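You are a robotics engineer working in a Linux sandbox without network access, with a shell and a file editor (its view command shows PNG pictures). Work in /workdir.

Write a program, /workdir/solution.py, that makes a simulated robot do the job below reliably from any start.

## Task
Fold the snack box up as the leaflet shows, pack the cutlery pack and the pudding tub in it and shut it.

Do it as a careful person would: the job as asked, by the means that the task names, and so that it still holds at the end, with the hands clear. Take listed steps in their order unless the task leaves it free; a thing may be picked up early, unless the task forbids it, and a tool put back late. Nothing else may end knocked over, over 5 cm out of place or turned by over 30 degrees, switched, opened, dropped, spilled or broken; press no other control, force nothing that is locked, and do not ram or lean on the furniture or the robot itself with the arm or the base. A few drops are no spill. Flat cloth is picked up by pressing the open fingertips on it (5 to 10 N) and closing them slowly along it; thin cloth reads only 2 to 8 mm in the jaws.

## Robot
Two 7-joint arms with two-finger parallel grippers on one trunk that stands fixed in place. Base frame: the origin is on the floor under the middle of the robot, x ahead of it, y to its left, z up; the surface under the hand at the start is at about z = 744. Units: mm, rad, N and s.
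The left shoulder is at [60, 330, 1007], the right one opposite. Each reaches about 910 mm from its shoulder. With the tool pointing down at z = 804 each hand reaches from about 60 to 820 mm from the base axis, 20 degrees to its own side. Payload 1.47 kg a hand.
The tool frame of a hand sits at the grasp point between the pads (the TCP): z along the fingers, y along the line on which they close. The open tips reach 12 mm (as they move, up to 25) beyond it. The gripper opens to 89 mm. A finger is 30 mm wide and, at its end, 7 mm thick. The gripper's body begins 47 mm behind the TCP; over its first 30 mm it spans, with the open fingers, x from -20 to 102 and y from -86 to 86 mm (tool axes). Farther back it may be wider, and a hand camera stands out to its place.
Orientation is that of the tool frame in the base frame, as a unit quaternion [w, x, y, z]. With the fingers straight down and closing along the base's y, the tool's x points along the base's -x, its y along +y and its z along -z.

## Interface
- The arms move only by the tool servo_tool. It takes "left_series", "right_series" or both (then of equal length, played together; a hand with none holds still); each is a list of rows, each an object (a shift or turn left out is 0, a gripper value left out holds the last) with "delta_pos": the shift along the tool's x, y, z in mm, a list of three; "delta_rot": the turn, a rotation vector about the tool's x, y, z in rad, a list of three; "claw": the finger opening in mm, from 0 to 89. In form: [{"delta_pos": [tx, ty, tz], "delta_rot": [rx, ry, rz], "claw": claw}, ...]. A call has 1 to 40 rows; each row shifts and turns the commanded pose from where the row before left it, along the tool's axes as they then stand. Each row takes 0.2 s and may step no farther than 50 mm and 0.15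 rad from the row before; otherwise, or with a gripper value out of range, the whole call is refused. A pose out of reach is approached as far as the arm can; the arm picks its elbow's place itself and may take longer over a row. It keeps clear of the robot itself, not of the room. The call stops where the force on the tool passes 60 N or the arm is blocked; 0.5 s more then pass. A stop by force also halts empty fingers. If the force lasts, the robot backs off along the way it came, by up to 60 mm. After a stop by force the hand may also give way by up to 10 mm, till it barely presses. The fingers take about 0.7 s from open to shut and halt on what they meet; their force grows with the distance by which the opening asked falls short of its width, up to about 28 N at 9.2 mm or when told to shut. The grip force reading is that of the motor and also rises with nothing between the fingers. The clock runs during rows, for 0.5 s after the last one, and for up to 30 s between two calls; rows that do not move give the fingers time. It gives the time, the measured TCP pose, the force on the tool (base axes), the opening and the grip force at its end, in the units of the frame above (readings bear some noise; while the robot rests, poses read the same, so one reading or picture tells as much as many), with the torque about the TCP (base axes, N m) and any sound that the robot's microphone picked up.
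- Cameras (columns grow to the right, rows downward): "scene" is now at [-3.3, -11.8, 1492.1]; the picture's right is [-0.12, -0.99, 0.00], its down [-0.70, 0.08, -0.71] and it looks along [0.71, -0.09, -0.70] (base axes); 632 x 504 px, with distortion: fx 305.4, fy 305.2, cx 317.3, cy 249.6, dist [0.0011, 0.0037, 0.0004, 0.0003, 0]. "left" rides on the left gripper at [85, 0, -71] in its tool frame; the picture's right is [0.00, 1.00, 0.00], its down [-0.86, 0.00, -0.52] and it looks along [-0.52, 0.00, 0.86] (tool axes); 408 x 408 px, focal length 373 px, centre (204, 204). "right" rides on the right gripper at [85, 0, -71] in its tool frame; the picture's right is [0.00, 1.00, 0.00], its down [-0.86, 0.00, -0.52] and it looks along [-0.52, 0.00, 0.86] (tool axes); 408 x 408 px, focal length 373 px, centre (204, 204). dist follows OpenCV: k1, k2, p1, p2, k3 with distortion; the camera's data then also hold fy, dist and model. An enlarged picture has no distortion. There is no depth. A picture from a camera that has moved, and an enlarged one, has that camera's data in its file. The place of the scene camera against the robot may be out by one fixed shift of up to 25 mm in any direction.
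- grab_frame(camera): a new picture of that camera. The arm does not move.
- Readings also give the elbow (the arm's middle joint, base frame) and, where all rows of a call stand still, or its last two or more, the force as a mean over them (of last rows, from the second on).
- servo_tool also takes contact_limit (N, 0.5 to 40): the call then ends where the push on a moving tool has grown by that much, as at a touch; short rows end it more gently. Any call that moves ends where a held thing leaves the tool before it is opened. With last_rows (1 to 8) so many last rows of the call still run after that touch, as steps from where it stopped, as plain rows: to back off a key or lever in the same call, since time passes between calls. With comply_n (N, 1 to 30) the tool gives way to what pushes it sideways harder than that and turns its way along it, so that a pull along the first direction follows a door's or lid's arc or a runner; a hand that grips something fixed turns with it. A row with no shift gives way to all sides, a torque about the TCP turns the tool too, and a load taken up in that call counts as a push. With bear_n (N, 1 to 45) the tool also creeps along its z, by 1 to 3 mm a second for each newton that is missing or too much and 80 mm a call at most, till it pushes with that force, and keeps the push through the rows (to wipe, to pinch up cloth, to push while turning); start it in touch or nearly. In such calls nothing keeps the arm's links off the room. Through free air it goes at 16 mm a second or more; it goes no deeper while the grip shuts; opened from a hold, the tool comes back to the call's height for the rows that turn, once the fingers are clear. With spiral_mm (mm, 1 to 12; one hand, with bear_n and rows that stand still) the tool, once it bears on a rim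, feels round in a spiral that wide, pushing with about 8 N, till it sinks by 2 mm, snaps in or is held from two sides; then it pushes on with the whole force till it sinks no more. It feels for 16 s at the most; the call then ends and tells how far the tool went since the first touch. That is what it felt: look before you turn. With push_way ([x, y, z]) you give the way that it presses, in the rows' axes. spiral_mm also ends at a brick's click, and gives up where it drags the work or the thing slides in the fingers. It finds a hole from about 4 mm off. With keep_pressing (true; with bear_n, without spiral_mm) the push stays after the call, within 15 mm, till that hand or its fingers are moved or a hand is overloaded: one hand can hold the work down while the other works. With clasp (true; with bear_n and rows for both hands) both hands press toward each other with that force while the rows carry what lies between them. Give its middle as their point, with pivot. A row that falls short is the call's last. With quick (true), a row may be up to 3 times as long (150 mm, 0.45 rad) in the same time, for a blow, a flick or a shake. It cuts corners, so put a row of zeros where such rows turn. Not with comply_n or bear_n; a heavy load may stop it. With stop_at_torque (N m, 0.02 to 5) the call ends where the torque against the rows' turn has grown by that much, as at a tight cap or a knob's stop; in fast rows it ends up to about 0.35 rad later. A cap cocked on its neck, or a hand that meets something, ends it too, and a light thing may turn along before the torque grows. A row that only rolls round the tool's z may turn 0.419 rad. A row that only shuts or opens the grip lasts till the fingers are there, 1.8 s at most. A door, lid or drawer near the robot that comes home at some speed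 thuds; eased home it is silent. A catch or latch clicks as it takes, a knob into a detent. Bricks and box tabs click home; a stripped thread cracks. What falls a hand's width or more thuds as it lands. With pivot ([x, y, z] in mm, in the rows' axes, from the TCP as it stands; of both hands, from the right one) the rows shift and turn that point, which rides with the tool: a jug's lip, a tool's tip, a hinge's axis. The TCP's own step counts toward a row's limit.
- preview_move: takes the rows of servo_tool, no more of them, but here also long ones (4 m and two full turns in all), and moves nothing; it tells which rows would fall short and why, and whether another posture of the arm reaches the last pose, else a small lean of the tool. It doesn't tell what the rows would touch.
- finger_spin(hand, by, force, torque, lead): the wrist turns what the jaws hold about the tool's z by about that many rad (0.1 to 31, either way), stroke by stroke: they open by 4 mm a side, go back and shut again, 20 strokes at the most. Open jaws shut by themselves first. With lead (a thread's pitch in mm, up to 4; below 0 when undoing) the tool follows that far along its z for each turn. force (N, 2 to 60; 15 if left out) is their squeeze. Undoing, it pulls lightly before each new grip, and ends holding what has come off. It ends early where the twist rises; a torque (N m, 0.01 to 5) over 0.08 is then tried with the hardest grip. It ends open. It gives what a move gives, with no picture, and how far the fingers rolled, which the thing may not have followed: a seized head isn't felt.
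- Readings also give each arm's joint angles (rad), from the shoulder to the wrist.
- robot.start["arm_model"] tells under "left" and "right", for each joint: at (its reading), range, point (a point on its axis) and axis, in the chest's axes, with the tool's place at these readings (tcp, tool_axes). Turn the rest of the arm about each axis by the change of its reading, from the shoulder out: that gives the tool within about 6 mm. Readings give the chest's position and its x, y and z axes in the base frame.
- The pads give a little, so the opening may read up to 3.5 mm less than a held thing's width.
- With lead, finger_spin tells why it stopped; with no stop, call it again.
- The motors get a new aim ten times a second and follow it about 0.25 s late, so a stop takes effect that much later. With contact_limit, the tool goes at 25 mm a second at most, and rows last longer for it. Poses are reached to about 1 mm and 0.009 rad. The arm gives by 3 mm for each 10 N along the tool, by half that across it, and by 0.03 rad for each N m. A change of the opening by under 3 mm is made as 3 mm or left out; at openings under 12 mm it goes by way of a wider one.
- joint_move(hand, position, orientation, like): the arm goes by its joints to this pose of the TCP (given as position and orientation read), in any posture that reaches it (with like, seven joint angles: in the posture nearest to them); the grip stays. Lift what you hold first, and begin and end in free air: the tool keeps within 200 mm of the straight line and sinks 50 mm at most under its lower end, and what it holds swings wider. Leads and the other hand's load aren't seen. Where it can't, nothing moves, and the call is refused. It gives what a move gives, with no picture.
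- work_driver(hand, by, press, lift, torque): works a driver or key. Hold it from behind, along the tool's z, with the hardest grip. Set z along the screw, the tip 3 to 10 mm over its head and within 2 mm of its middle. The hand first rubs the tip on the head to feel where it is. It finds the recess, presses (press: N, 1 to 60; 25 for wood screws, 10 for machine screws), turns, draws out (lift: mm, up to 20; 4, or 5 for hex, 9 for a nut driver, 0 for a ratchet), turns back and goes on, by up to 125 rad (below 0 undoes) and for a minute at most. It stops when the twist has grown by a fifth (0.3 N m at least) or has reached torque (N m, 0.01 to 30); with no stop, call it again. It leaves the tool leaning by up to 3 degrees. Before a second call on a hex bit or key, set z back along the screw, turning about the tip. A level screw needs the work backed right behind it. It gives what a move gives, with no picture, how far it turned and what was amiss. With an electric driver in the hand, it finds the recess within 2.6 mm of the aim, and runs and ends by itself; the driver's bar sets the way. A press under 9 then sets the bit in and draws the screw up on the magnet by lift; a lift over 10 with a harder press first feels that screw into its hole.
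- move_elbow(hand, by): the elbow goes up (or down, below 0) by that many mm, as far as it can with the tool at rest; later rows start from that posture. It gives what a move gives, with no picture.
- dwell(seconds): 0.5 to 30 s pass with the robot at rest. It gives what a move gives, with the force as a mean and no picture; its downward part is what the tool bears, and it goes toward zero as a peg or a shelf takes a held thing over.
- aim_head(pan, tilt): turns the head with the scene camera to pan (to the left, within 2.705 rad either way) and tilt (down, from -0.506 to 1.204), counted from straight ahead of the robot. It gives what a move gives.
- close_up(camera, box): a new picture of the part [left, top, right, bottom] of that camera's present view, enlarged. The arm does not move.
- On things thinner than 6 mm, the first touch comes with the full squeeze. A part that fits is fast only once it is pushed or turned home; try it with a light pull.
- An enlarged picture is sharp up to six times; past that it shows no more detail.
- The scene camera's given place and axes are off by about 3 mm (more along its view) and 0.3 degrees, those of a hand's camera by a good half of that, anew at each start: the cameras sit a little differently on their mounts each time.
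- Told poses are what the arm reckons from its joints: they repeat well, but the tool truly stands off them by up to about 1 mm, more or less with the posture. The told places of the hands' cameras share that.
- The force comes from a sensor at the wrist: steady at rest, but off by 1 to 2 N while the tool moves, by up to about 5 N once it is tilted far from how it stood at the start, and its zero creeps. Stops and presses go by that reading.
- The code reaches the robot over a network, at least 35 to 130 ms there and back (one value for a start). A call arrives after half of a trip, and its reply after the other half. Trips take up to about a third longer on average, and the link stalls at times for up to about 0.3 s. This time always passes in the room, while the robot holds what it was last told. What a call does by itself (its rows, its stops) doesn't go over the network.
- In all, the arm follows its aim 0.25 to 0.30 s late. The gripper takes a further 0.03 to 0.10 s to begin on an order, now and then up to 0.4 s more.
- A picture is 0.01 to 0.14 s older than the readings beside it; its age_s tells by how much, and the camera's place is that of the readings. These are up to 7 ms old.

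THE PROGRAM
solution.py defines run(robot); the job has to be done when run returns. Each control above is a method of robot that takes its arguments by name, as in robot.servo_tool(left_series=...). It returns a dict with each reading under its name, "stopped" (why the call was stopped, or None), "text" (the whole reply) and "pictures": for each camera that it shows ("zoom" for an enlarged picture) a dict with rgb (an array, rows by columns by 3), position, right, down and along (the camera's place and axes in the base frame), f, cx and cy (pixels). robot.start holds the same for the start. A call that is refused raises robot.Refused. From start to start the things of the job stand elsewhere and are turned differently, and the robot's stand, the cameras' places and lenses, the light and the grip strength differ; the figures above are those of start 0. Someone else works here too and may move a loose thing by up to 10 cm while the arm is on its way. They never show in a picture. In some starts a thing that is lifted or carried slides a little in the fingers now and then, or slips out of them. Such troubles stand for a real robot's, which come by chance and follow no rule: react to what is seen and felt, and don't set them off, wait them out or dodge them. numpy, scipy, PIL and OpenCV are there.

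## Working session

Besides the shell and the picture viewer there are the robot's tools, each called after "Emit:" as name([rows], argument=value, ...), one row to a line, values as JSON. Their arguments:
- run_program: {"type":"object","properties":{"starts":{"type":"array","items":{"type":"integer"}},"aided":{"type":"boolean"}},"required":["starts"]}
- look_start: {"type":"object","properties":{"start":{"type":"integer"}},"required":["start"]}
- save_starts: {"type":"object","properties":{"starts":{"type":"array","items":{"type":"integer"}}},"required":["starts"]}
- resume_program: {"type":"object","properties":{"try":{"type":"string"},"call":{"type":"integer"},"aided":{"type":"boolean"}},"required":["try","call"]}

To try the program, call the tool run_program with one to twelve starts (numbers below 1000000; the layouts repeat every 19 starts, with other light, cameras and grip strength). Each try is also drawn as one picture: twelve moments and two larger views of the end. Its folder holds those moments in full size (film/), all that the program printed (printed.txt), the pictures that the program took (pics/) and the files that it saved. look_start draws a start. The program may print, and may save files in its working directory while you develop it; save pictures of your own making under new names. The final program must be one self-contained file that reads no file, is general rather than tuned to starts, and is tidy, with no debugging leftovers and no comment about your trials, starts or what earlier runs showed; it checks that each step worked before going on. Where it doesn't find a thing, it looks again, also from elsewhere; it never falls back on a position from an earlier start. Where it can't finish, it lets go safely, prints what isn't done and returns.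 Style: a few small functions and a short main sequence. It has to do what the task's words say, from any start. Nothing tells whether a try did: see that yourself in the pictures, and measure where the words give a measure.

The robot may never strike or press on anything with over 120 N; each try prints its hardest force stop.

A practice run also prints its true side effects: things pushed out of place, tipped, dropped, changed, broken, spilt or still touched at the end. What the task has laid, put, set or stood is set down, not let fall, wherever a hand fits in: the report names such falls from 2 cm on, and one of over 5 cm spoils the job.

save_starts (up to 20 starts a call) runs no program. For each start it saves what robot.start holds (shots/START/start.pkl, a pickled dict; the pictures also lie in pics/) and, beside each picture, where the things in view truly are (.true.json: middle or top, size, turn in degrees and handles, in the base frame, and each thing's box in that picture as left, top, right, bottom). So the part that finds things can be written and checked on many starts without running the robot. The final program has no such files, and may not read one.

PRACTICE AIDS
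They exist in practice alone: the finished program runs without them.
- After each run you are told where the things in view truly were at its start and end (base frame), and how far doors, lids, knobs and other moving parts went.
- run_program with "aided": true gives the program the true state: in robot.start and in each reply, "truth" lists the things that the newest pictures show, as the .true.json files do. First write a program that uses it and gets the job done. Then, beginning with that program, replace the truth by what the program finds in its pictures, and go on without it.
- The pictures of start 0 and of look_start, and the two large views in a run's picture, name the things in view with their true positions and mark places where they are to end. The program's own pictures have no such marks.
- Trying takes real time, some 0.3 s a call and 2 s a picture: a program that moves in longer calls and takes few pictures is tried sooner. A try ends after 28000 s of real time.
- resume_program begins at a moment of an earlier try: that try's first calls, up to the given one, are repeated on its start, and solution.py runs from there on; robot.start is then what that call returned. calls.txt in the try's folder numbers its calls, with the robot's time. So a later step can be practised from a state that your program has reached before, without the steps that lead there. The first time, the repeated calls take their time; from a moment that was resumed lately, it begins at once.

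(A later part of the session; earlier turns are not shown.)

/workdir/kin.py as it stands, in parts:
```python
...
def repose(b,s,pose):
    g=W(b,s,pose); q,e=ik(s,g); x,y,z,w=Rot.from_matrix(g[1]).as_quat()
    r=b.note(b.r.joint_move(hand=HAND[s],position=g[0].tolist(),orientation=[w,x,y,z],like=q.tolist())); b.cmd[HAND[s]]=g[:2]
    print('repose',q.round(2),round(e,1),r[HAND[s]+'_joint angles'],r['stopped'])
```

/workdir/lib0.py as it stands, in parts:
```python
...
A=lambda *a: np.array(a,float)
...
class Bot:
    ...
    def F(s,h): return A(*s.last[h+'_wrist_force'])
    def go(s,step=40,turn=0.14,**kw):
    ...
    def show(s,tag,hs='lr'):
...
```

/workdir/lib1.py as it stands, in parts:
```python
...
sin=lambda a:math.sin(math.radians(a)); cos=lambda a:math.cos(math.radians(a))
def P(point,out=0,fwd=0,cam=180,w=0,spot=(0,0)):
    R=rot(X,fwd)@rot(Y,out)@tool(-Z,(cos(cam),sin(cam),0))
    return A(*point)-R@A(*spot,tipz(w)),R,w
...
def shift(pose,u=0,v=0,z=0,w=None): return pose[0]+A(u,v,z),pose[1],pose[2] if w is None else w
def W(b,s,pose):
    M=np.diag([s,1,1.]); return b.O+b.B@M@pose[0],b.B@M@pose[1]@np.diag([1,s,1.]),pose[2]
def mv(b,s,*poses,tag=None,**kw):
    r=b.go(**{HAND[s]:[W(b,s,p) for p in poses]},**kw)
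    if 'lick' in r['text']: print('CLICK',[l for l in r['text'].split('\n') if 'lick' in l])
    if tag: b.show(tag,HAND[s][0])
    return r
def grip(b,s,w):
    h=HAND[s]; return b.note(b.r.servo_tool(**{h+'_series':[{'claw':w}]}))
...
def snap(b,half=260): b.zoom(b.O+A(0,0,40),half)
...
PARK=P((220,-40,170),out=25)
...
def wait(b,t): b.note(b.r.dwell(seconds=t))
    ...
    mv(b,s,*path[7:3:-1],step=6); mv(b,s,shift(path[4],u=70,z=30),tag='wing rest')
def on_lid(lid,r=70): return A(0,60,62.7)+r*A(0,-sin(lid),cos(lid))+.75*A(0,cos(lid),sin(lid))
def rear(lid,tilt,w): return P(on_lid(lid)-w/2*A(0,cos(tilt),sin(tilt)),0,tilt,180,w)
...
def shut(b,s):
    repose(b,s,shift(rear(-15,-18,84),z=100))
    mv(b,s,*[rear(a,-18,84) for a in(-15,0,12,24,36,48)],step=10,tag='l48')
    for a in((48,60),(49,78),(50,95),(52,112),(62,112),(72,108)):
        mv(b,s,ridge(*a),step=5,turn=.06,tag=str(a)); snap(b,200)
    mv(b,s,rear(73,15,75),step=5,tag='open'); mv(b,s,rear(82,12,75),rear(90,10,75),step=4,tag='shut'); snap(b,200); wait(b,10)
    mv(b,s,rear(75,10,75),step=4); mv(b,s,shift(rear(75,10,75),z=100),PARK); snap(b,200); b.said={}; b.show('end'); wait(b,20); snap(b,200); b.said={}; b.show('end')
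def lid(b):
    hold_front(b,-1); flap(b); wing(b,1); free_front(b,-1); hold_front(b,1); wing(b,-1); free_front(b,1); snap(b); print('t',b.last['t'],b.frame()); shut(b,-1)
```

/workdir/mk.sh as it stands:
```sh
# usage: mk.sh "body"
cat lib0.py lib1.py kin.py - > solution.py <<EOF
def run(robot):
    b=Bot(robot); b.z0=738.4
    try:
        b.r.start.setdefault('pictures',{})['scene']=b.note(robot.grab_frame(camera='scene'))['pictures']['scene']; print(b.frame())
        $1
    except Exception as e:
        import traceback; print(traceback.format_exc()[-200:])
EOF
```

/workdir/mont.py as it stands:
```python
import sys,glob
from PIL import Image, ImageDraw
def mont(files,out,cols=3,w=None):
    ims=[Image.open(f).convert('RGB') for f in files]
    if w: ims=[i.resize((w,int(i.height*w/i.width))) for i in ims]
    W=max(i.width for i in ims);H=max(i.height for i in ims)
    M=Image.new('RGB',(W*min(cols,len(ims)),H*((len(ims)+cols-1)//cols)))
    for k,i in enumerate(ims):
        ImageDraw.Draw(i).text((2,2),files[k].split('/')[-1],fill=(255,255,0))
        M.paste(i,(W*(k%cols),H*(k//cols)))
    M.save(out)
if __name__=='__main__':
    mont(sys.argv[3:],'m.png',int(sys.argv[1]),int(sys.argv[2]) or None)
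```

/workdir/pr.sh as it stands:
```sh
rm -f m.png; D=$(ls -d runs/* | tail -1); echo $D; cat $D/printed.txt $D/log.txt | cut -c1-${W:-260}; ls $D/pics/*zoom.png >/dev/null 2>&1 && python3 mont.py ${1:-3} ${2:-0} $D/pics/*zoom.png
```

Emit:
resume_program(try="036_start10", call=218, aided=true)

```text
start 10: the program ran to its end; ended at 507 s after 17 calls; force stops 0; side effects: snack box lid is still touched; snack box flap is still touched; snack box front is still touched; picture: runs/038_start10/film.png
truly, at the start (base frame, mm): snack box middle [490.0, -201.0, 739.0], turned -92.0 degrees; cutlery pack middle [656.0, 57.0, 755.0], turned 11.0 degrees; snack box inside top [494.0, -201.0, 740.0], turned -92.0 degrees; pudding tub middle [751.0, 156.0, 764.0], turned -77.0 degrees; snack box right outer wall middle [484.0, -333.0, 739.0], turned to -0.0 degrees (shut 90.0, open 0.0); snack box right back ear middle [572.0, -329.0, 739.0], turned to 0.0 degrees (shut 90.0, open 0.0); snack box right wall top middle [483.0, -366.0, 739.0], turned to -0.0 degrees (shut 90.0, open 0.0); snack box back wall middle [579.0, -205.0, 739.0], turned to -0.0 degrees (shut 90.0, open 0.0); snack box right inner wall middle [481.0, -399.0, 739.0], turned to 0.0 degrees (shut 90.0, open 0.0); snack box right front ear middle [397.0, -321.0, 739.0], turned to -0.0 degrees (shut 90.0, open 0.0); snack box right lid wing middle [664.0, -324.0, 739.0], turned to 0.0 degrees (shut 90.0, open 0.0); snack box front wall middle [401.0, -197.0, 739.0], turned to 0.0 degrees (shut 90.0, open 0.0); snack box lid middle [668.0, -209.0, 739.0], turned to 0.0 degrees (shut 90.0, open 0.0); snack box left inner wall middle [498.0, -3.0, 739.0], turned to 0.0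 degrees (shut 90.0, open 0.0); snack box left back ear middle [583.0, -80.0, 739.0], turned to 0.0 degrees (shut 90.0, open 0.0); snack box left outer wall middle [496.0, -69.0, 739.0], turned to -0.0 degrees (shut 90.0, open 0.0)
truly, at the end (base frame, mm): snack box middle [433.0, -189.0, 764.0], turned -94.0 degrees; cutlery pack middle [476.0, -193.0, 756.0], turned -94.0 degrees; snack box inside top [437.0, -190.0, 763.0], turned -94.0 degrees; pudding tub middle [444.0, -190.0, 780.0], turned -70.0 degrees; snack box lid middle [490.0, -194.0, 841.0], turned to 62.5 degrees (shut 90.0, open 0.0); snack box tuck flap middle [436.0, -189.0, 879.0], turned to 83.1 degrees (shut 90.0, open 0.0); snack box front wall middle [390.0, -186.0, 818.0], turned to 83.1 degrees (shut 90.0, open 0.0); snack box back wall middle [502.0, -195.0, 765.0], turned to 82.7 degrees (shut 90.0, open 0.0); snack box left lid wing middle [476.0, -102.0, 831.0], turned to 94.9 degrees (shut 90.0, open 0.0); snack box right lid wing middle [463.0, -282.0, 831.0], turned to 94.5 degrees (shut 90.0, open 0.0); snack box right wall top middle [452.0, -290.0, 820.0], turned to 76.4 degrees (shut 90.0, open 0.0); snack box left wall top middle [467.0, -93.0, 820.0], turned to 76.0 degrees (shut 90.0, open 0.0); snack box left inner wall middle [454.0, -95.0, 793.0], turned to 103.2 degrees (shut 90.0, open 0.0); snack box right inner wall middle [439.0, -286.0, 793.0], turned to 102.8 degrees (shut 90.0, open 0.0); snack box right front ear middle [406.0, -286.0, 808.0], turned to 90.0 degrees (shut 90.0, open 0.0); snack box left front ear middle [421.0, -90.0, 808.0], turned to 90.0 degrees (shut 90.0, open 0.0)
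truly, parts that move: snack box right outer wall turns from 90 (shut) to 0 (open) degrees: -0 at the start, -0 to 89.6 on the way, 89.6 at the end; snack box right back ear turns from 90 (shut) to 0 (open) degrees: 0 at the start, 0 to 89.5 on the way, 89.5 at the end; snack box right wall top turns from 90 (shut) to 0 (open) degrees: -0 at the start, -0 to 82.6 on the way, 76.4 at the end; snack box back wall turns from 90 (shut) to 0 (open) degrees: -0 at the start, -0 to 91.2 on the way, 82.7 at the end; snack box right inner wall turns from 90 (shut) to 0 (open) degrees: 0 at the start, 0 to 102.8 on the way, 102.8 at the end; snack box right front ear turns from 90 (shut) to 0 (open) degrees: -0 at the start, -0 to 90 on the way, 90 at the end; snack box right lid wing turns from 90 (shut) to 0 (open) degrees: 0 at the start, 0 to 94.5 on the way, 94.5 at the end; snack box front wall turns from 90 (shut) to 0 (open) degrees: 0 at the start, 0 to 84.7 on the way, 83.1 at the end
```

```bash
cd /workdir && W=190 sh pr.sh 4 400
```

```text
runs/038_start10
(array([ 490.3, -195.3,  738.4]), -94.43)
repose [ 0.21  0.31  0.01  1.53  0.09  1.6  -1.28] 0.0 [0.195, 0.316, 0.035, 1.524, 0.084, 1.602, -1.274] None
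l48 |r e-0.0,5.1,9.0 F1.7,2.1,13.4 w88.8 | BW=91 FW=85 LIW=100 LLW=95 LWT=80 L=22 RFE=90 RIW=97 RLW=94 ROW=90 RWT=82 TF=54 box -1,-14,1 -94 0
(48, 60) |r F-1.0,0.3,3.5 w67.6 | L=-2 RBE=90 TF=104 box -2,-50,1 -94 0
STOP stopped in row 3 (right hand): the held thing left the tool; the commanded pose is now the
(49, 78) |r F0.4,-0.8,1.0 w59.6 | BW=88 TF=101 box -1,-58,1 -94 0
(50, 95) |r F-0.1,-0.2,3.9 w55.6 | TF=109 box -2,-61,1 -94 0
(52, 112) |r e-0.5,1.0,2.3 F0.5,1.0,4.2 w54.0 | TF=117 box -2,-63,1 -94 0
(62, 112) |r e-0.6,5.2,13.6 F4.5,0.1,20.0 w54.4 | L=6 TF=121 box -2,-63,1 -94 0
(72, 108) |r e-0.7,4.5,10.0 F1.9,3.1,12.6 w54.0 | L=53 TF=108 box -1,-58,24 -94 23
open |r e-1.2,6.0,10.2 F0.5,3.9,13.2 w76.4 | BW=83 LFE=90 L=61 RIW=99 RWT=80 TF=83 box -2,-59,24 -94 23
SHORT |l F-1.7,-0.8,-2.6 w40.0 |r e-1.8,12.4,27.3 F8.5,0.1,42.2 w77.6 | LIW=103 LWT=76 RIW=103 RWT=77 box -2,-58,26 -94 25
['t: 507.3', 'left_joint angles: [-0.012, 0.459, 0.377, 1.943, 1.204, 0.923, -2.199]', 'right_joint angles: [0.232, -0.072, 0.122, 2.618, -0.26, 0.37, -0.89]', "right joints allow a turn abo
meError('short')
                                                                                                                                       ^^^^^^^^^^^^^^^^^^^^^^^^^^^
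RuntimeError: short
```

```bash
cd /workdir && python3 - <<'E'
s=open('/workdir/lib1.py').read()
s=s.replace('''    repose(b,s,shift(rear(-15,-18,84),z=100))
    mv(b,s,*[rear(a,-18,84) for a in(-15,0,12,24,36,48)],step=10,tag='l48')
''','''    lean=[P(on_lid(a,95),0,-22+a*.25) for a in(-15,0,15,30,45,60)]
    repose(b,s,shift(lean[0],z=90)); mv(b,s,*lean,step=12,tag='lean'); mv(b,s,*lean[4:1:-1],shift(lean[2],z=25),tag='lean rest')
    mv(b,s,shift(rear(15,-28,80),z=30)); mv(b,s,*[rear(a,-32+a*.3,80) for a in(15,26,37,48)],step=10,tag='l48')
''')
open('/workdir/lib1.py','w').write(s)
E
sh mk.sh "shut(b,1)"
```

```text
(no output)
```

Emit:
resume_program(try="036_start10", call=218, aided=true)

```text
start 10: the program ran to its end; ended at 552 s after 27 calls; force stops 0; side effects: none; picture: runs/039_start10/film.png
truly, at the start (base frame, mm): snack box middle [490.0, -201.0, 739.0], turned -92.0 degrees; cutlery pack middle [656.0, 57.0, 755.0], turned 11.0 degrees; snack box inside top [494.0, -201.0, 740.0], turned -92.0 degrees; pudding tub middle [751.0, 156.0, 764.0], turned -77.0 degrees; snack box right outer wall middle [484.0, -333.0, 739.0], turned to -0.0 degrees (shut 90.0, open 0.0); snack box right back ear middle [572.0, -329.0, 739.0], turned to 0.0 degrees (shut 90.0, open 0.0); snack box right wall top middle [483.0, -366.0, 739.0], turned to -0.0 degrees (shut 90.0, open 0.0); snack box back wall middle [579.0, -205.0, 739.0], turned to -0.0 degrees (shut 90.0, open 0.0); snack box right inner wall middle [481.0, -399.0, 739.0], turned to 0.0 degrees (shut 90.0, open 0.0); snack box right front ear middle [397.0, -321.0, 739.0], turned to -0.0 degrees (shut 90.0, open 0.0); snack box right lid wing middle [664.0,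 -324.0, 739.0], turned to 0.0 degrees (shut 90.0, open 0.0); snack box front wall middle [401.0, -197.0, 739.0], turned to 0.0 degrees (shut 90.0, open 0.0); snack box lid middle [668.0, -209.0, 739.0], turned to 0.0 degrees (shut 90.0, open 0.0); snack box left inner wall middle [498.0, -3.0, 739.0], turned to 0.0 degrees (shut 90.0, open 0.0); snack box left back ear middle [583.0, -80.0, 739.0], turned to 0.0 degrees (shut 90.0, open 0.0); snack box left outer wall middle [496.0, -69.0, 739.0], turned to -0.0 degrees (shut 90.0, open 0.0)
truly, at the end (base frame, mm): snack box middle [502.0, -196.0, 739.0], turned -95.0 degrees; cutlery pack middle [542.0, -199.0, 749.0], turned -95.0 degrees; pudding tub middle [500.0, -195.0, 758.0], turned -66.0 degrees; snack box left lid wing middle [504.0, -105.0, 814.0], turned to 94.8 degrees (shut 90.0, open 0.0); snack box left wall top middle [509.0, -97.0, 802.0], turned to 79.6 degrees (shut 90.0, open 0.0); snack box left outer wall middle [510.0, -95.0, 770.0], turned to 89.6 degrees (shut 90.0, open 0.0); snack box left inner wall middle [509.0, -100.0, 771.0], turned to 99.7 degrees (shut 90.0, open 0.0); snack box left front ear middle [477.0, -95.0, 768.0], turned to 89.5 degrees (shut 90.0, open 0.0); snack box right lid wing middle [490.0, -286.0, 814.0], turned to 94.5 degrees (shut 90.0, open 0.0); snack box right wall top middle [494.0, -294.0, 801.0], turned to 82.4 degrees (shut 90.0, open 0.0); snack box lid middle [511.0, -196.0, 833.0], turned to 55.4 degrees (shut 90.0, open 0.0); snack box right front ear middle [462.0, -291.0, 768.0], turned to 89.5 degrees (shut 90.0, open 0.0); snack box right outer wall middle [494.0, -296.0, 770.0], turned to 89.6 degrees (shut 90.0, open 0.0); snack box right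 inner wall middle [494.0, -291.0, 771.0], turned to 96.9 degrees (shut 90.0, open 0.0); snack box tuck flap middle [437.0, -190.0, 854.0], turned to 54.9 degrees (shut 90.0, open 0.0); snack box right back ear middle [526.0, -296.0, 768.0], turned to 89.5 degrees (shut 90.0, open 0.0)
truly, parts that move: snack box right outer wall turns from 90 (shut) to 0 (open) degrees: -0 at the start, -0 to 89.6 on the way, 89.6 at the end; snack box right back ear turns from 90 (shut) to 0 (open) degrees: 0 at the start, 0 to 89.5 on the way, 89.5 at the end; snack box right wall top turns from 90 (shut) to 0 (open) degrees: -0 at the start, -0 to 82.4 on the way, 82.4 at the end; snack box back wall turns from 90 (shut) to 0 (open) degrees: -0 at the start, -0 to 91.2 on the way, 91.2 at the end; snack box right inner wall turns from 90 (shut) to 0 (open) degrees: 0 at the start, 0 to 96.9 on the way, 96.9 at the end; snack box right front ear turns from 90 (shut) to 0 (open) degrees: -0 at the start, -0 to 89.5 on the way, 89.5 at the end; snack box right lid wing turns from 90 (shut) to 0 (open) degrees: 0 at the start, 0 to 94.5 on the way, 94.5 at the end; snack box front wall turns from 90 (shut) to 0 (open) degrees: 0 at the start, 0 to 90.9 on the way, 90.9 at the end
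```

```bash
cd /workdir && W=190 sh pr.sh 4 400
```

```text
runs/039_start10
(array([ 490.3, -195.3,  738.4]), -94.43)
repose [ 0.16  0.7   0.04  0.91  0.1   1.96 -1.28] 0.0 [0.162, 0.71, 0.035, 0.901, 0.101, 1.967, -1.281] None
lean |r F0.1,1.0,1.9 | BW=91 FW=84 LIW=100 LLW=95 LWT=80 L=55 RBE=90 RIW=97 RLW=94 ROW=90 RWT=82 TF=60 box -0,-3,18 -94 16
lean rest |r F-0.0,0.1,0.4 | LFE=90 LOW=90 L=27 box -0,-0,1 -94 0
l48 |r F0.4,0.7,0.7 w79.6 | L=43 RFE=90 TF=63 box -0,-2,1 -94 0
(48, 60) |r F0.0,-0.5,1.1 w68.0 | TF=76 box 0,-6,1 -94 0
(49, 78) |r F0.2,-0.6,1.6 w61.2 | TF=89 box -1,-5,1 -94 0
(50, 95) |r F0.1,-0.8,1.7 w53.6 | L=50 box -1,5,1 -94 0
STOP stopped in row 3 (right hand): the held thing left the tool; the commanded pose is now the
(52, 112) |r F0.3,-0.6,1.6 w44.8 | L=55 TF=93 box -0,12,1 -95 0
(62, 112) |r F0.0,-0.5,1.3 w44.8 | L=64 TF=88 box -0,15,1 -95 0
(72, 108) |r F-0.1,-0.9,0.9 w47.2 | L=73 TF=79 box -1,17,1 -95 0
open |r F-0.1,1.1,0.6 w75.2 | TF=63 box -0,12,1 -95 0
shut |r F1.3,-0.2,4.7 w75.6 | FW=90 L=87 TF=55 box -0,12,1 -95 0
end |l F-1.8,-0.5,-2.5 w40.0 |r F0.1,0.1,0.2 | FW=91 LFE=90 LIW=100 LLW=95 LOW=90 LWT=80 L=55 RFE=90 RIW=97 RLW=94 ROW=90 RWT=82 TF=55 box -0,12,1 -95 0
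end |l F-1.8,-0.9,-2.4 w40.0 |r F0.3,0.1,0.4 | FW=91 LFE=90 LIW=100 LLW=95 LOW=90 LWT=80 L=55 RFE=90 RIW=97 RLW=94 ROW=90 RWT=82 TF=55 box -0,12,1 -95 0
```

```bash
cd /workdir && python3 - <<'E'
s=open('/workdir/lib1.py').read()
a=s.index('def on_lid'); c=s.index('def lid(b)')
s=s[:a]+'''def on_lid(lid,r=41): return A(0,58.5,62.7)+r*A(0,-sin(lid),cos(lid))+.75*A(0,cos(lid),sin(lid))
def on_flap(lid,flap): return on_lid(lid,115)+41*A(0,-sin(lid+flap),cos(lid+flap))
def rear(lid,tilt,w): return P(on_lid(lid)-w/2*A(0,cos(tilt),sin(tilt)),0,tilt,180,w)
def front(lid,flap,tilt,w): return P(on_flap(lid,flap)+w/2*A(0,cos(tilt),sin(tilt)),0,tilt,180,w)
def ridge(lid,flap):
    d=on_lid(lid)-on_flap(lid,flap)
    return rear(lid,math.degrees(math.atan2(d[2],d[1])),np.linalg.norm(d))
def shut(b,s):
    repose(b,s,shift(front(0,60,-10,88),z=50)); grip(b,s,88)
    mv(b,s,front(0,60,-10,88),front(12,68,-12,88),front(24,75,-14,88),step=10,tag='l24')
    mv(b,s,front(35,80,-15,88),ridge(45,86),step=10,tag='l45')
    for a in((46,100),(48,112),(60,112),(70,108)):
        mv(b,s,ridge(*a),step=5,turn=.06,tag=str(a)); snap(b,200)
    mv(b,s,rear(70,0,88),step=5,tag='open'); mv(b,s,shift(rear(70,0,88),z=50),tag='up')
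    mv(b,s,P(on_lid(55,95))); mv(b,s,*[P(on_lid(a,95)) for a in(68,80,91)],step=4,tag='shut'); snap(b,200); wait(b,10)
    mv(b,s,P(on_lid(80,95)),step=4); mv(b,s,P(on_lid(30,95)),PARK); snap(b,200); b.said={}; b.show('end'); wait(b,20); snap(b,200); b.show('end')
'''+s[c:]
open('/workdir/lib1.py','w').write(s)
E
sh mk.sh "shut(b,1)"
```

```text
(no output)
```

Emit:
resume_program(try="036_start10", call=218, aided=true)

```text
start 10: the program ran to its end; ended at 550 s after 24 calls; force stops 0; side effects: snack box lid is still touched; snack box flap is still touched; picture: runs/040_start10/film.png
truly, at the start (base frame, mm): snack box middle [490.0, -201.0, 739.0], turned -92.0 degrees; cutlery pack middle [656.0, 57.0, 755.0], turned 11.0 degrees; snack box inside top [494.0, -201.0, 740.0], turned -92.0 degrees; pudding tub middle [751.0, 156.0, 764.0], turned -77.0 degrees; snack box right outer wall middle [484.0, -333.0, 739.0], turned to -0.0 degrees (shut 90.0, open 0.0); snack box right back ear middle [572.0, -329.0, 739.0], turned to 0.0 degrees (shut 90.0, open 0.0); snack box right wall top middle [483.0, -366.0, 739.0], turned to -0.0 degrees (shut 90.0, open 0.0); snack box back wall middle [579.0, -205.0, 739.0], turned to -0.0 degrees (shut 90.0, open 0.0); snack box right inner wall middle [481.0, -399.0, 739.0], turned to 0.0 degrees (shut 90.0, open 0.0); snack box right front ear middle [397.0, -321.0, 739.0], turned to -0.0 degrees (shut 90.0, open 0.0); snack box right lid wing middle [664.0, -324.0, 739.0], turned to 0.0 degrees (shut 90.0, open 0.0); snack box front wall middle [401.0, -197.0, 739.0], turned to 0.0 degrees (shut 90.0, open 0.0); snack box lid middle [668.0, -209.0, 739.0], turned to 0.0 degrees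 (shut 90.0, open 0.0); snack box left inner wall middle [498.0, -3.0, 739.0], turned to 0.0 degrees (shut 90.0, open 0.0); snack box left back ear middle [583.0, -80.0, 739.0], turned to 0.0 degrees (shut 90.0, open 0.0); snack box left outer wall middle [496.0, -69.0, 739.0], turned to -0.0 degrees (shut 90.0, open 0.0)
truly, at the end (base frame, mm): snack box middle [341.0, -361.0, 808.0], turned -94.0 degrees; cutlery pack middle [367.0, -380.0, 817.0], turned -92.0 degrees; snack box inside top [345.0, -362.0, 809.0], turned -94.0 degrees; pudding tub middle [303.0, -425.0, 791.0], turned -60.0 degrees; snack box lid middle [426.0, -417.0, 915.0], turned to -43.1 degrees (shut 90.0, open 0.0); snack box tuck flap middle [433.0, -439.0, 963.0], turned to 110.8 degrees (shut 90.0, open 0.0); snack box left lid wing middle [414.0, -340.0, 967.0], turned to 94.8 degrees (shut 90.0, open 0.0); snack box right lid wing middle [402.0, -504.0, 891.0], turned to 94.2 degrees (shut 90.0, open 0.0); snack box back wall middle [395.0, -383.0, 846.0], turned to 83.7 degrees (shut 90.0, open 0.0); snack box left back ear middle [375.0, -290.0, 884.0], turned to 89.5 degrees (shut 90.0, open 0.0); snack box right back ear middle [363.0, -469.0, 801.0], turned to 89.5 degrees (shut 90.0, open 0.0); snack box left wall top middle [334.0, -296.0, 905.0], turned to 79.9 degrees (shut 90.0, open 0.0); snack box right wall top middle [321.0, -475.0, 822.0], turned to 83.4 degrees (shut 90.0, open 0.0); snack box left inner wall middle [340.0, -287.0, 877.0], turned to 99.4 degrees (shut 90.0, open 0.0); snack box right inner wall middle [328.0, -461.0, 796.0], turned to 95.9 degrees (shut 90.0, open 0.0); snack box left outer wall middle [341.0, -282.0, 878.0], turned to 89.6 degrees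 (shut 90.0, open 0.0)
truly, parts that move: snack box right outer wall turns from 90 (shut) to 0 (open) degrees: -0 at the start, -0 to 89.6 on the way, 89.5 at the end; snack box right back ear turns from 90 (shut) to 0 (open) degrees: 0 at the start, 0 to 89.6 on the way, 89.5 at the end; snack box right wall top turns from 90 (shut) to 0 (open) degrees: -0 at the start, -0 to 83.4 on the way, 83.4 at the end; snack box back wall turns from 90 (shut) to 0 (open) degrees: -0 at the start, -0 to 91.3 on the way, 83.7 at the end; snack box right inner wall turns from 90 (shut) to 0 (open) degrees: 0 at the start, 0 to 97 on the way, 95.9 at the end; snack box right front ear turns from 90 (shut) to 0 (open) degrees: -0 at the start, -0 to 89.5 on the way, 89.5 at the end; snack box right lid wing turns from 90 (shut) to 0 (open) degrees: 0 at the start, 0 to 94.5 on the way, 94.2 at the end; snack box front wall turns from 90 (shut) to 0 (open) degrees: 0 at the start, 0 to 84.7 on the way, 84.5 at the end
```

```bash
cd /workdir && W=190 sh pr.sh 4 400
```

```text
runs/040_start10
(array([ 490.3, -195.3,  738.4]), -94.43)
repose [ 0.22  0.28  0.01  1.59  0.05  1.44 -1.27] 0.0 [0.197, 0.279, 0.035, 1.59, 0.045, 1.442, -1.269] None
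l24 |r F0.2,0.3,1.2 w87.6 | BW=91 FW=85 LIW=100 LLW=95 LOW=90 LWT=80 L=16 RIW=97 RLW=94 ROW=90 RWT=82 TF=84 box -0,-0,1 -94 0
l45 |r e-0.2,10.3,14.7 F2.2,7.2,20.2 w90.4 | TF=72 box -0,-0,1 -94 0
(46, 100) |r e-0.5,10.2,15.7 F2.9,7.5,21.3 w84.4 | TF=80 box -0,-0,1 -94 0
(48, 112) |r e-0.2,11.2,17.9 F3.7,6.7,24.5 w76.4 | L=14 TF=88 box -0,-0,1 -94 0
(60, 112) |r e-0.7,9.7,19.6 F6.7,3.1,26.8 w76.4 | L=25 TF=91 box -0,-0,1 -94 0
(70, 108) |r e-0.9,8.4,19.4 F7.7,0.5,27.5 w79.6 | LFE=90 L=36 box -0,-0,1 -94 0
open |r e-1.2,9.0,20.1 F6.1,0.5,29.8 w90.4 | RFE=90 TF=76 box -0,-0,1 -94 0
STOP stopped in row 2 (right hand): the held thing left the tool; the commanded pose is now the
up |r F0.1,0.5,0.5 w88.4 | L=17 TF=63 box 1,-23,1 -95 0
shut |r e-0.3,3.7,5.9 F0.9,3.9,8.3 w66.0 | BW=86 L=-54 RBE=90 TF=133 box 2,-160,1 -94 0
end |l F-1.8,-0.7,-2.2 w40.0 |r F0.1,0.2,-0.4 w56.0 | BW=88 LIW=99 LLW=95 LOW=90 LWT=80 L=-43 RBE=90 RIW=96 RLW=94 ROW=90 RWT=83 TF=111 box 179,-137,75 -94 25
end |l F-2.0,-0.9,-2.3 w40.0 |r F-0.2,0.3,-0.4 w56.0 | BW=84 LBE=90 box 177,-136,70 -94 27
```

```bash
cd /workdir && python3 - <<'E'
s=open('/workdir/lib1.py').read()
s=s.replace("def on_flap(lid,flap): return on_lid(lid,115)+41*","def on_flap(lid,flap,s=41): return on_lid(lid,115)+s*")
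s=s.replace("P(on_flap(lid,flap)+w/2","P(on_flap(lid,flap,16)+w/2")
s=s.replace("front(12,68,-12,88),front(24,75,-14,88)","front(12,64,-14,88),front(24,66,-18,88)").replace("front(35,80,-15,88),ridge(45,86),step=10,tag='l45')","front(36,68,-22,88),front(48,68,-26,88),step=10,tag='l48'); mv(b,s,ridge(48,86),step=6,turn=.06,tag='r86')")
s=s.replace("(46,100),(48,112)","(48,100),(50,112)").replace("tag=str(a)); snap(b,200)","tag=str(a)); snap(b,200); assert b.F('right')[2]<10")
open('/workdir/lib1.py','w').write(s)
E
sh mk.sh "shut(b,1)"
```

```text
(no output)
```

Emit:
resume_program(try="036_start10", call=218, aided=true)

```text
start 10: the program ran to its end; ended at 547 s after 25 calls; force stops 0; side effects: none; picture: runs/041_start10/film.png
truly, at the start (base frame, mm): snack box middle [490.0, -201.0, 739.0], turned -92.0 degrees; cutlery pack middle [656.0, 57.0, 755.0], turned 11.0 degrees; snack box inside top [494.0, -201.0, 740.0], turned -92.0 degrees; pudding tub middle [751.0, 156.0, 764.0], turned -77.0 degrees; snack box right outer wall middle [484.0, -333.0, 739.0], turned to -0.0 degrees (shut 90.0, open 0.0); snack box right back ear middle [572.0, -329.0, 739.0], turned to 0.0 degrees (shut 90.0, open 0.0); snack box right wall top middle [483.0, -366.0, 739.0], turned to -0.0 degrees (shut 90.0, open 0.0); snack box back wall middle [579.0, -205.0, 739.0], turned to -0.0 degrees (shut 90.0, open 0.0); snack box right inner wall middle [481.0, -399.0, 739.0], turned to 0.0 degrees (shut 90.0, open 0.0); snack box right front ear middle [397.0, -321.0, 739.0], turned to -0.0 degrees (shut 90.0, open 0.0); snack box right lid wing middle [664.0, -324.0, 739.0], turned to 0.0 degrees (shut 90.0, open 0.0); snack box front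 wall middle [401.0, -197.0, 739.0], turned to 0.0 degrees (shut 90.0, open 0.0); snack box lid middle [668.0, -209.0, 739.0], turned to 0.0 degrees (shut 90.0, open 0.0); snack box left inner wall middle [498.0, -3.0, 739.0], turned to 0.0 degrees (shut 90.0, open 0.0); snack box left back ear middle [583.0, -80.0, 739.0], turned to 0.0 degrees (shut 90.0, open 0.0); snack box left outer wall middle [496.0, -69.0, 739.0], turned to -0.0 degrees (shut 90.0, open 0.0)
truly, at the end (base frame, mm): snack box middle [511.0, -195.0, 739.0], turned -95.0 degrees; cutlery pack middle [549.0, -200.0, 749.0], turned -94.0 degrees; pudding tub middle [507.0, -196.0, 758.0], turned -68.0 degrees; snack box left wall top middle [518.0, -97.0, 802.0], turned to 79.6 degrees (shut 90.0, open 0.0); snack box left lid wing middle [514.0, -105.0, 783.0], turned to 94.8 degrees (shut 90.0, open 0.0); snack box left outer wall middle [519.0, -95.0, 770.0], turned to 89.6 degrees (shut 90.0, open 0.0); snack box left inner wall middle [518.0, -100.0, 771.0], turned to 99.6 degrees (shut 90.0, open 0.0); snack box left front ear middle [483.0, -94.0, 771.0], turned to 89.5 degrees (shut 90.0, open 0.0); snack box right wall top middle [503.0, -294.0, 801.0], turned to 82.4 degrees (shut 90.0, open 0.0); snack box right front ear middle [467.0, -291.0, 771.0], turned to 89.6 degrees (shut 90.0, open 0.0); snack box right lid wing middle [500.0, -285.0, 783.0], turned to 94.5 degrees (shut 90.0, open 0.0); snack box lid middle [511.0, -195.0, 806.0], turned to 83.8 degrees (shut 90.0, open 0.0); snack box right outer wall middle [503.0, -296.0, 770.0], turned to 89.6 degrees (shut 90.0, open 0.0); snack box right inner wall middle [503.0, -291.0, 771.0], turned to 96.9 degrees (shut 90.0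, open 0.0); snack box right back ear middle [535.0, -296.0, 768.0], turned to 89.5 degrees (shut 90.0, open 0.0); white kitchen board middle [681.0, 104.0, 742.0], turned -77.0 degrees
truly, parts that move: snack box right outer wall turns from 90 (shut) to 0 (open) degrees: -0 at the start, -0 to 89.6 on the way, 89.6 at the end; snack box right back ear turns from 90 (shut) to 0 (open) degrees: 0 at the start, 0 to 89.5 on the way, 89.5 at the end; snack box right wall top turns from 90 (shut) to 0 (open) degrees: -0 at the start, -0 to 82.4 on the way, 82.4 at the end; snack box back wall turns from 90 (shut) to 0 (open) degrees: -0 at the start, -0 to 91.2 on the way, 91.2 at the end; snack box right inner wall turns from 90 (shut) to 0 (open) degrees: 0 at the start, 0 to 97 on the way, 96.9 at the end; snack box right front ear turns from 90 (shut) to 0 (open) degrees: -0 at the start, -0 to 89.6 on the way, 89.6 at the end; snack box right lid wing turns from 90 (shut) to 0 (open) degrees: 0 at the start, 0 to 94.5 on the way, 94.5 at the end; snack box front wall turns from 90 (shut) to 0 (open) degrees: 0 at the start, 0 to 84.8 on the way, 83.8 at the end
```

```bash
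cd /workdir && W=190 sh pr.sh 4 400
```

```text
runs/041_start10
(array([ 490.3, -195.3,  738.4]), -94.43)
repose [ 0.21  0.36  0.01  1.51  0.05  1.44 -1.28] 0.0 [0.201, 0.358, 0.019, 1.518, 0.047, 1.435, -1.281] None
l24 |r F0.6,0.6,1.4 w87.6 | BW=91 FW=85 LIW=100 LLW=95 LOW=90 LWT=80 L=20 RBE=90 RIW=97 RLW=94 RWT=82 TF=73 box -0,-0,1 -94 0
l48 |r F0.2,0.1,1.3 w88.0 | L=43 ROW=90 TF=76 box -0,-0,1 -94 0
r86 |r F-0.0,0.4,1.2 w88.0 | LFE=90 L=51 RFE=90 box -0,-0,1 -94 0
(48, 100) |r F0.1,-0.8,1.2 w78.0 | TF=85 box 0,7,1 -95 0
(50, 112) |r F0.2,-0.3,1.4 w68.8 | L=56 TF=98 box 1,10,1 -95 0
(60, 112) |r F-0.2,-0.3,1.4 w68.4 | L=65 TF=91 box 1,13,1 -95 0
(70, 108) |r F-0.1,-0.8,1.0 w72.8 | L=74 TF=81 box 1,15,1 -95 0
open |r F0.5,0.6,1.9 w88.0 | L=71 TF=63 box -1,12,1 -95 0
up |r F-0.3,0.3,0.4 w87.6 | L=43 box -0,9,1 -95 0
STOP stopped in row 13 (right hand): the held thing left the tool; the commanded pose is now th
shut |r F-0.0,0.3,0.4 | L=84 TF=94 box -2,21,1 -95 0
end |l F-2.1,-0.8,-2.5 w40.0 |r F0.4,0.3,0.1 | BW=91 FW=84 LFE=90 LIW=100 LLW=95 LOW=90 LWT=80 L=84 RBE=90 RFE=90 RIW=97 RLW=94 ROW=90 RWT=82 box -2,21,1 -95 0
end |l F-2.1,-1.0,-2.3 w40.0 |r F0.3,0.1,0.2 |  box -2,21,1 -95 0
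```

```bash
cd /workdir && python3 - <<'E'
s=open('/workdir/lib1.py').read()
a=s.index('def shut'); c=s.index('def lid(b)')
s=s[:a]+'''def guide(lid):
    tip=on_lid(lid,75); d=A(0,61,48)-on_lid(max(lid,56),75)
    return P(tip+d/2,0,math.degrees(math.atan2(d[2],d[1])),180,np.linalg.norm(d))
def shut(b,s):
    repose(b,s,shift(front(0,60,-10,88),z=50)); grip(b,s,88)
    lean=[front(a,60+a*.2,-10-a*.25,88) for a in range(0,61,12)]
    mv(b,s,*lean,step=10,tag='lean'); mv(b,s,*lean[4:1:-1],shift(lean[2],z=25),shift(guide(12),z=55),tag='rest')
    mv(b,s,*[guide(a) for a in(12,25,40,56)],step=10,tag='g56'); snap(b,200)
    tuck=lambda v,z:P((0,v,z),10,45,180,0,(0,-7))
    repose(b,-s,tuck(-130,150)); mv(b,-s,tuck(-95,118)); mv(b,-s,tuck(-74,108),tuck(-62,95),tuck(-47,86),step=8,tag='tuck'); snap(b,200)
    mv(b,s,guide(63),guide(70),step=4,tag='g70'); snap(b,200)
    mv(b,-s,tuck(-70,90),step=8); mv(b,-s,tuck(-130,150),shift(PARK,v=-80))
    mv(b,s,guide(80),guide(86),guide(92),step=4,tag='shut'); snap(b,200); wait(b,10)
    mv(b,s,shift(guide(88),v=4),shift(guide(88),v=8,z=30),step=4); mv(b,s,shift(guide(88),z=100),PARK); snap(b,200); b.said={}; b.show('end'); wait(b,20); snap(b,130); b.show('end')
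'''+s[c:]
open('/workdir/lib1.py','w').write(s)
E
sh mk.sh "shut(b,1)"
```

```text
(no output)
```

Emit:
resume_program(try="036_start10", call=218, aided=true)

```text
start 10: the program ran to its end; ended at 503 s after 6 calls; force stops 0; side effects: snack box lid is still touched; snack box flap is still touched; picture: runs/042_start10/film.png
truly, at the start (base frame, mm): snack box middle [490.0, -201.0, 739.0], turned -92.0 degrees; cutlery pack middle [656.0, 57.0, 755.0], turned 11.0 degrees; snack box inside top [494.0, -201.0, 740.0], turned -92.0 degrees; pudding tub middle [751.0, 156.0, 764.0], turned -77.0 degrees; snack box right outer wall middle [484.0, -333.0, 739.0], turned to -0.0 degrees (shut 90.0, open 0.0); snack box right back ear middle [572.0, -329.0, 739.0], turned to 0.0 degrees (shut 90.0, open 0.0); snack box right wall top middle [483.0, -366.0, 739.0], turned to -0.0 degrees (shut 90.0, open 0.0); snack box back wall middle [579.0, -205.0, 739.0], turned to -0.0 degrees (shut 90.0, open 0.0); snack box right inner wall middle [481.0, -399.0, 739.0], turned to 0.0 degrees (shut 90.0, open 0.0); snack box right front ear middle [397.0, -321.0, 739.0], turned to -0.0 degrees (shut 90.0, open 0.0); snack box right lid wing middle [664.0, -324.0, 739.0], turned to 0.0 degrees (shut 90.0, open 0.0); snack box front wall middle [401.0, -197.0, 739.0], turned to 0.0 degrees (shut 90.0, open 0.0); snack box lid middle [668.0, -209.0, 739.0], turned to 0.0 degrees (shut 90.0, open 0.0); snack box left inner wall middle [498.0, -3.0, 739.0], turned to 0.0 degrees (shut 90.0, open 0.0); snack box left back ear middle [583.0, -80.0, 739.0], turned to 0.0 degrees (shut 90.0, open 0.0); snack box left outer wall middle [496.0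, -69.0, 739.0], turned to -0.0 degrees (shut 90.0, open 0.0)
truly, at the end (base frame, mm): snack box middle [540.0, -197.0, 739.0], turned -93.0 degrees; cutlery pack middle [581.0, -201.0, 749.0], turned -93.0 degrees; snack box inside top [544.0, -197.0, 740.0], turned -93.0 degrees; pudding tub middle [527.0, -196.0, 758.0], turned -66.0 degrees; snack box lid middle [557.0, -198.0, 842.0], turned to 43.7 degrees (shut 90.0, open 0.0); snack box tuck flap middle [502.0, -195.0, 858.0], turned to 103.7 degrees (shut 90.0, open 0.0); snack box right lid wing middle [534.0, -287.0, 826.0], turned to 94.5 degrees (shut 90.0, open 0.0); snack box back wall middle [598.0, -200.0, 770.0], turned to 91.3 degrees (shut 90.0, open 0.0); snack box left lid wing middle [544.0, -107.0, 826.0], turned to 94.9 degrees (shut 90.0, open 0.0); snack box front wall middle [479.0, -194.0, 770.0], turned to 84.1 degrees (shut 90.0, open 0.0); snack box right wall top middle [535.0, -296.0, 801.0], turned to 82.4 degrees (shut 90.0, open 0.0); snack box left wall top middle [546.0, -98.0, 802.0], turned to 79.6 degrees (shut 90.0, open 0.0); snack box right inner wall middle [535.0, -293.0, 771.0], turned to 96.9 degrees (shut 90.0, open 0.0); snack box left inner wall middle [545.0, -101.0, 771.0], turned to 99.6 degrees (shut 90.0, open 0.0); snack box right outer wall middle [535.0, -298.0, 770.0], turned to 89.6 degrees (shut 90.0, open 0.0); snack box right back ear middle [567.0, -297.0, 768.0], turned to 89.5 degrees (shut 90.0, open 0.0)
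truly, parts that move: snack box right outer wall turns from 90 (shut) to 0 (open) degrees: -0 at the start, -0 to 89.6 on the way, 89.6 at the end; snack box right back ear turns from 90 (shut) to 0 (open) degrees: 0 at the start, 0 to 89.5 on the way, 89.5 at the end; snack box right wall top turns from 90 (shut) to 0 (open) degrees: -0 at the start, -0 to 82.4 on the way, 82.4 at the end; snack box back wall turns from 90 (shut) to 0 (open) degrees: -0 at the start, -0 to 91.3 on the way, 91.3 at the end; snack box right inner wall turns from 90 (shut) to 0 (open) degrees: 0 at the start, 0 to 97 on the way, 96.9 at the end; snack box right front ear turns from 90 (shut) to 0 (open) degrees: -0 at the start, -0 to 89.5 on the way, 89.5 at the end; snack box right lid wing turns from 90 (shut) to 0 (open) degrees: 0 at the start, 0 to 94.5 on the way, 94.5 at the end; snack box front wall turns from 90 (shut) to 0 (open) degrees: 0 at the start, 0 to 84.7 on the way, 84.1 at the end
```

```bash
cd /workdir && W=190 sh pr.sh 4 400
```

```text
runs/042_start10
(array([ 490.3, -195.3,  738.4]), -94.43)
repose [ 0.21  0.36  0.01  1.51  0.05  1.44 -1.28] 0.0 [0.19, 0.358, 0.033, 1.52, 0.042, 1.428, -1.285] None
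lean |r e-0.4,1.9,3.4 F0.2,2.4,6.0 w90.0 | BW=91 FW=85 LIW=100 LLW=95 LOW=90 LWT=80 L=53 RIW=97 RLW=94 ROW=90 RWT=82 TF=95 box -1,-4,1 -94 0
STOP stopped in row 3 (right hand): the held thing left the tool; the commanded pose is now the
rest |r F0.4,-0.5,1.2 w88.8 | L=26 RBE=90 TF=72 box -1,1,1 -94 0
SHORT |l F-2.2,-0.7,-2.4 w40.0 |r e-0.3,19.9,26.7 F1.4,14.9,39.0 w89.2 | L=44 TF=104 box -2,50,1 -93 0
['t: 503.2', 'left_joint angles: [-0.012, 0.459, 0.377, 1.943, 1.204, 0.923, -2.199]', 'right_joint angles: [0.138, 0.742, 0.073, 1.316, 0.106, 1.667, -1.311]', "right joints allow a turn ab
meError('short')
                                                                                                                                       ^^^^^^^^^^^^^^^^^^^^^^^^^^^
RuntimeError: short
```

```bash
cd /workdir && python3 - <<'E'
s=open('/workdir/lib1.py').read()
s=s.replace("front(a,60+a*.2,-10-a*.25,88) for a in range(0,61,12)","front(a,60+a*.2,-10+a*.2,60) for a in range(0,51,10)").replace("repose(b,s,shift(front(0,60,-10,88),z=50)); grip(b,s,88)","repose(b,s,shift(front(0,60,-10,60),z=50)); grip(b,s,60)")
open('/workdir/lib1.py','w').write(s)
E
sh mk.sh "shut(b,1)"
```

```text
(no output)
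```

Emit:
resume_program(try="036_start10", call=218, aided=true)

```text
start 10: the program ran to its end; ended at 556 s after 23 calls; force stops 0; side effects: none; picture: runs/043_start10/film.png
truly, at the start (base frame, mm): snack box middle [490.0, -201.0, 739.0], turned -92.0 degrees; cutlery pack middle [656.0, 57.0, 755.0], turned 11.0 degrees; snack box inside top [494.0, -201.0, 740.0], turned -92.0 degrees; pudding tub middle [751.0, 156.0, 764.0], turned -77.0 degrees; snack box right outer wall middle [484.0, -333.0, 739.0], turned to -0.0 degrees (shut 90.0, open 0.0); snack box right back ear middle [572.0, -329.0, 739.0], turned to 0.0 degrees (shut 90.0, open 0.0); snack box right wall top middle [483.0, -366.0, 739.0], turned to -0.0 degrees (shut 90.0, open 0.0); snack box back wall middle [579.0, -205.0, 739.0], turned to -0.0 degrees (shut 90.0, open 0.0); snack box right inner wall middle [481.0, -399.0, 739.0], turned to 0.0 degrees (shut 90.0, open 0.0); snack box right front ear middle [397.0, -321.0, 739.0], turned to -0.0 degrees (shut 90.0, open 0.0); snack box right lid wing middle [664.0, -324.0, 739.0], turned to 0.0 degrees (shut 90.0, open 0.0); snack box front wall middle [401.0, -197.0, 739.0], turned to 0.0 degrees (shut 90.0, open 0.0); snack box lid middle [668.0, -209.0, 739.0], turned to 0.0 degrees (shut 90.0, open 0.0); snack box left inner wall middle [498.0, -3.0, 739.0], turned to 0.0 degrees (shut 90.0, open 0.0); snack box left back ear middle [583.0, -80.0, 739.0], turned to 0.0 degrees (shut 90.0, open 0.0); snack box left outer wall middle [496.0, -69.0, 739.0], turned to -0.0 degrees (shut 90.0, open 0.0)
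truly, at the end (base frame, mm): snack box middle [415.0, -275.0, 739.0], turned -83.0 degrees; cutlery pack middle [455.0, -267.0, 749.0], turned -82.0 degrees; snack box inside top [419.0, -274.0, 740.0], turned -83.0 degrees; pudding tub middle [414.0, -269.0, 758.0], turned -56.0 degrees; snack box right lid wing middle [442.0, -363.0, 848.0], turned to 94.4 degrees (shut 90.0, open 0.0); snack box right wall top middle [428.0, -373.0, 801.0], turned to 82.5 degrees (shut 90.0, open 0.0); snack box tuck flap middle [406.0, -276.0, 912.0], turned to 62.7 degrees (shut 90.0, open 0.0); snack box right outer wall middle [428.0, -375.0, 770.0], turned to 89.6 degrees (shut 90.0, open 0.0); snack box right inner wall middle [427.0, -370.0, 771.0], turned to 96.7 degrees (shut 90.0, open 0.0); snack box right front ear middle [392.0, -377.0, 771.0], turned to 89.5 degrees (shut 90.0, open 0.0); snack box lid middle [453.0, -270.0, 855.0], turned to 18.8 degrees (shut 90.0, open 0.0); snack box right back ear middle [459.0, -369.0, 768.0], turned to 89.5 degrees (shut 90.0, open 0.0); snack box back wall middle [473.0, -268.0, 770.0], turned to 91.2 degrees (shut 90.0, open 0.0); snack box front wall middle [354.0, -283.0, 770.0], turned to 84.3 degrees (shut 90.0, open 0.0); snack box left lid wing middle [419.0, -183.0, 848.0], turned to 94.9 degrees (shut 90.0, open 0.0); snack box left wall top middle [403.0, -177.0, 802.0], turned to 79.8 degrees (shut 90.0, open 0.0)
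truly, parts that move: snack box right outer wall turns from 90 (shut) to 0 (open) degrees: -0 at the start, -0 to 89.6 on the way, 89.6 at the end; snack box right back ear turns from 90 (shut) to 0 (open) degrees: 0 at the start, 0 to 89.5 on the way, 89.5 at the end; snack box right wall top turns from 90 (shut) to 0 (open) degrees: -0 at the start, -0 to 82.5 on the way, 82.5 at the end; snack box back wall turns from 90 (shut) to 0 (open) degrees: -0 at the start, -0 to 91.2 on the way, 91.2 at the end; snack box right inner wall turns from 90 (shut) to 0 (open) degrees: 0 at the start, 0 to 97 on the way, 96.7 at the end; snack box right front ear turns from 90 (shut) to 0 (open) degrees: -0 at the start, -0 to 89.5 on the way, 89.5 at the end; snack box right lid wing turns from 90 (shut) to 0 (open) degrees: 0 at the start, 0 to 94.5 on the way, 94.4 at the end; snack box front wall turns from 90 (shut) to 0 (open) degrees: 0 at the start, 0 to 84.7 on the way, 84.3 at the end
```

```bash
cd /workdir && W=190 sh pr.sh 4 400
```

```text
runs/043_start10
(array([ 490.3, -195.3,  738.4]), -94.43)
repose [ 0.22  0.31  0.01  1.55  0.05  1.45 -1.28] 0.0 [0.199, 0.311, 0.026, 1.552, 0.045, 1.447, -1.281] None
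lean |r F0.6,0.1,1.3 w60.0 | BW=91 FW=85 LFE=90 LIW=100 LLW=95 LWT=80 L=42 RFE=90 RIW=97 RLW=94 RWT=82 TF=84 box -0,-0,1 -94 0
rest |r F0.4,0.2,-0.2 w86.0 | LOW=90 L=16 RBE=90 TF=63 box -0,1,1 -94 0
g56 |r F0.0,0.8,1.2 w86.4 | L=32 ROW=90 box -1,-34,1 -94 0
repose [ 1.38  0.24 -0.21  2.1  -1.21  0.57  0.45] 0.0 [1.34, 0.243, -0.171, 2.098, -1.215, 0.579, 0.459] None
tuck |l F-1.0,-3.9,1.7 | BW=89 LLW=118 L=18 TF=94 box 78,-44,3 -94 2
g70 |r e0.6,4.4,6.2 F0.4,7.7,8.3 w85.6 | TF=100 box 79,-44,1 -94 0
shut |r F-0.0,0.6,0.8 w77.2 | BW=91 LLW=95 TF=63 box 84,-68,1 -83 0
end |l F-1.2,-0.5,0.0 |r F-0.2,0.2,0.2 | BW=91 FW=84 LLW=95 LWT=80 L=19 RBE=90 RFE=90 RIW=97 RLW=94 ROW=90 RWT=82 TF=63 box 85,-69,1 -83 0
end |l F-0.9,-0.5,-0.2 |r F0.1,0.2,0.6 |  box 85,-69,1 -83 0
```

```bash
cd /workdir && python3 - <<'E'
s=open('/workdir/lib1.py').read()
a=s.index('def shut'); c=s.index('def lid(b)')
s=s[:a]+'''def both(b,L,R,tag,**kw): b.go(left=[W(b,-1,p) for p in L],right=[W(b,1,p) for p in R],**kw); b.show(tag); snap(b,200); assert max(b.F('left')[2],b.F('right')[2])<12
def tuck(lid,flap,s):
    n=A(0,cos(lid+flap),sin(lid+flap))
    return P(on_flap(lid,flap,s)+4*n,20-lid*.15,25+lid*.3,180,0,(-15,0))
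def shut(b,s):
    repose(b,1,shift(guide(-5),z=110)); repose(b,-1,shift(tuck(0,60,16),z=60))
    both(b,[tuck(0,60,16),tuck(15,66,16),tuck(30,70,16)],[guide(-8),guide(8),guide(26)],'l30',step=10)
    both(b,[tuck(43,75,17),tuck(56,85,20)],[guide(41),guide(56)],'l56',step=8)
    both(b,[tuck(56,100,28),tuck(56,110,36)],[guide(56)],'tuck',step=5)
    both(b,[tuck(63,110,32),tuck(70,108,26)],[guide(63),guide(70)],'l70',step=4)
    mv(b,-s,shift(tuck(70,108,26),v=-25,z=5),step=8); mv(b,-s,shift(tuck(70,108,26),v=-70,z=70),shift(PARK,v=-80),tag='off')
    mv(b,s,guide(80),guide(86),guide(92),step=4,tag='shut'); snap(b,200); wait(b,10)
    mv(b,s,shift(guide(88),v=4),shift(guide(88),v=8,z=30),step=4); mv(b,s,shift(guide(88),z=100),PARK); snap(b,200); b.said={}; b.show('end'); wait(b,20); snap(b,130); b.show('end')
'''+s[c:]
open('/workdir/lib1.py','w').write(s)
E
sh mk.sh "shut(b,1)"
```

```text
(no output)
```

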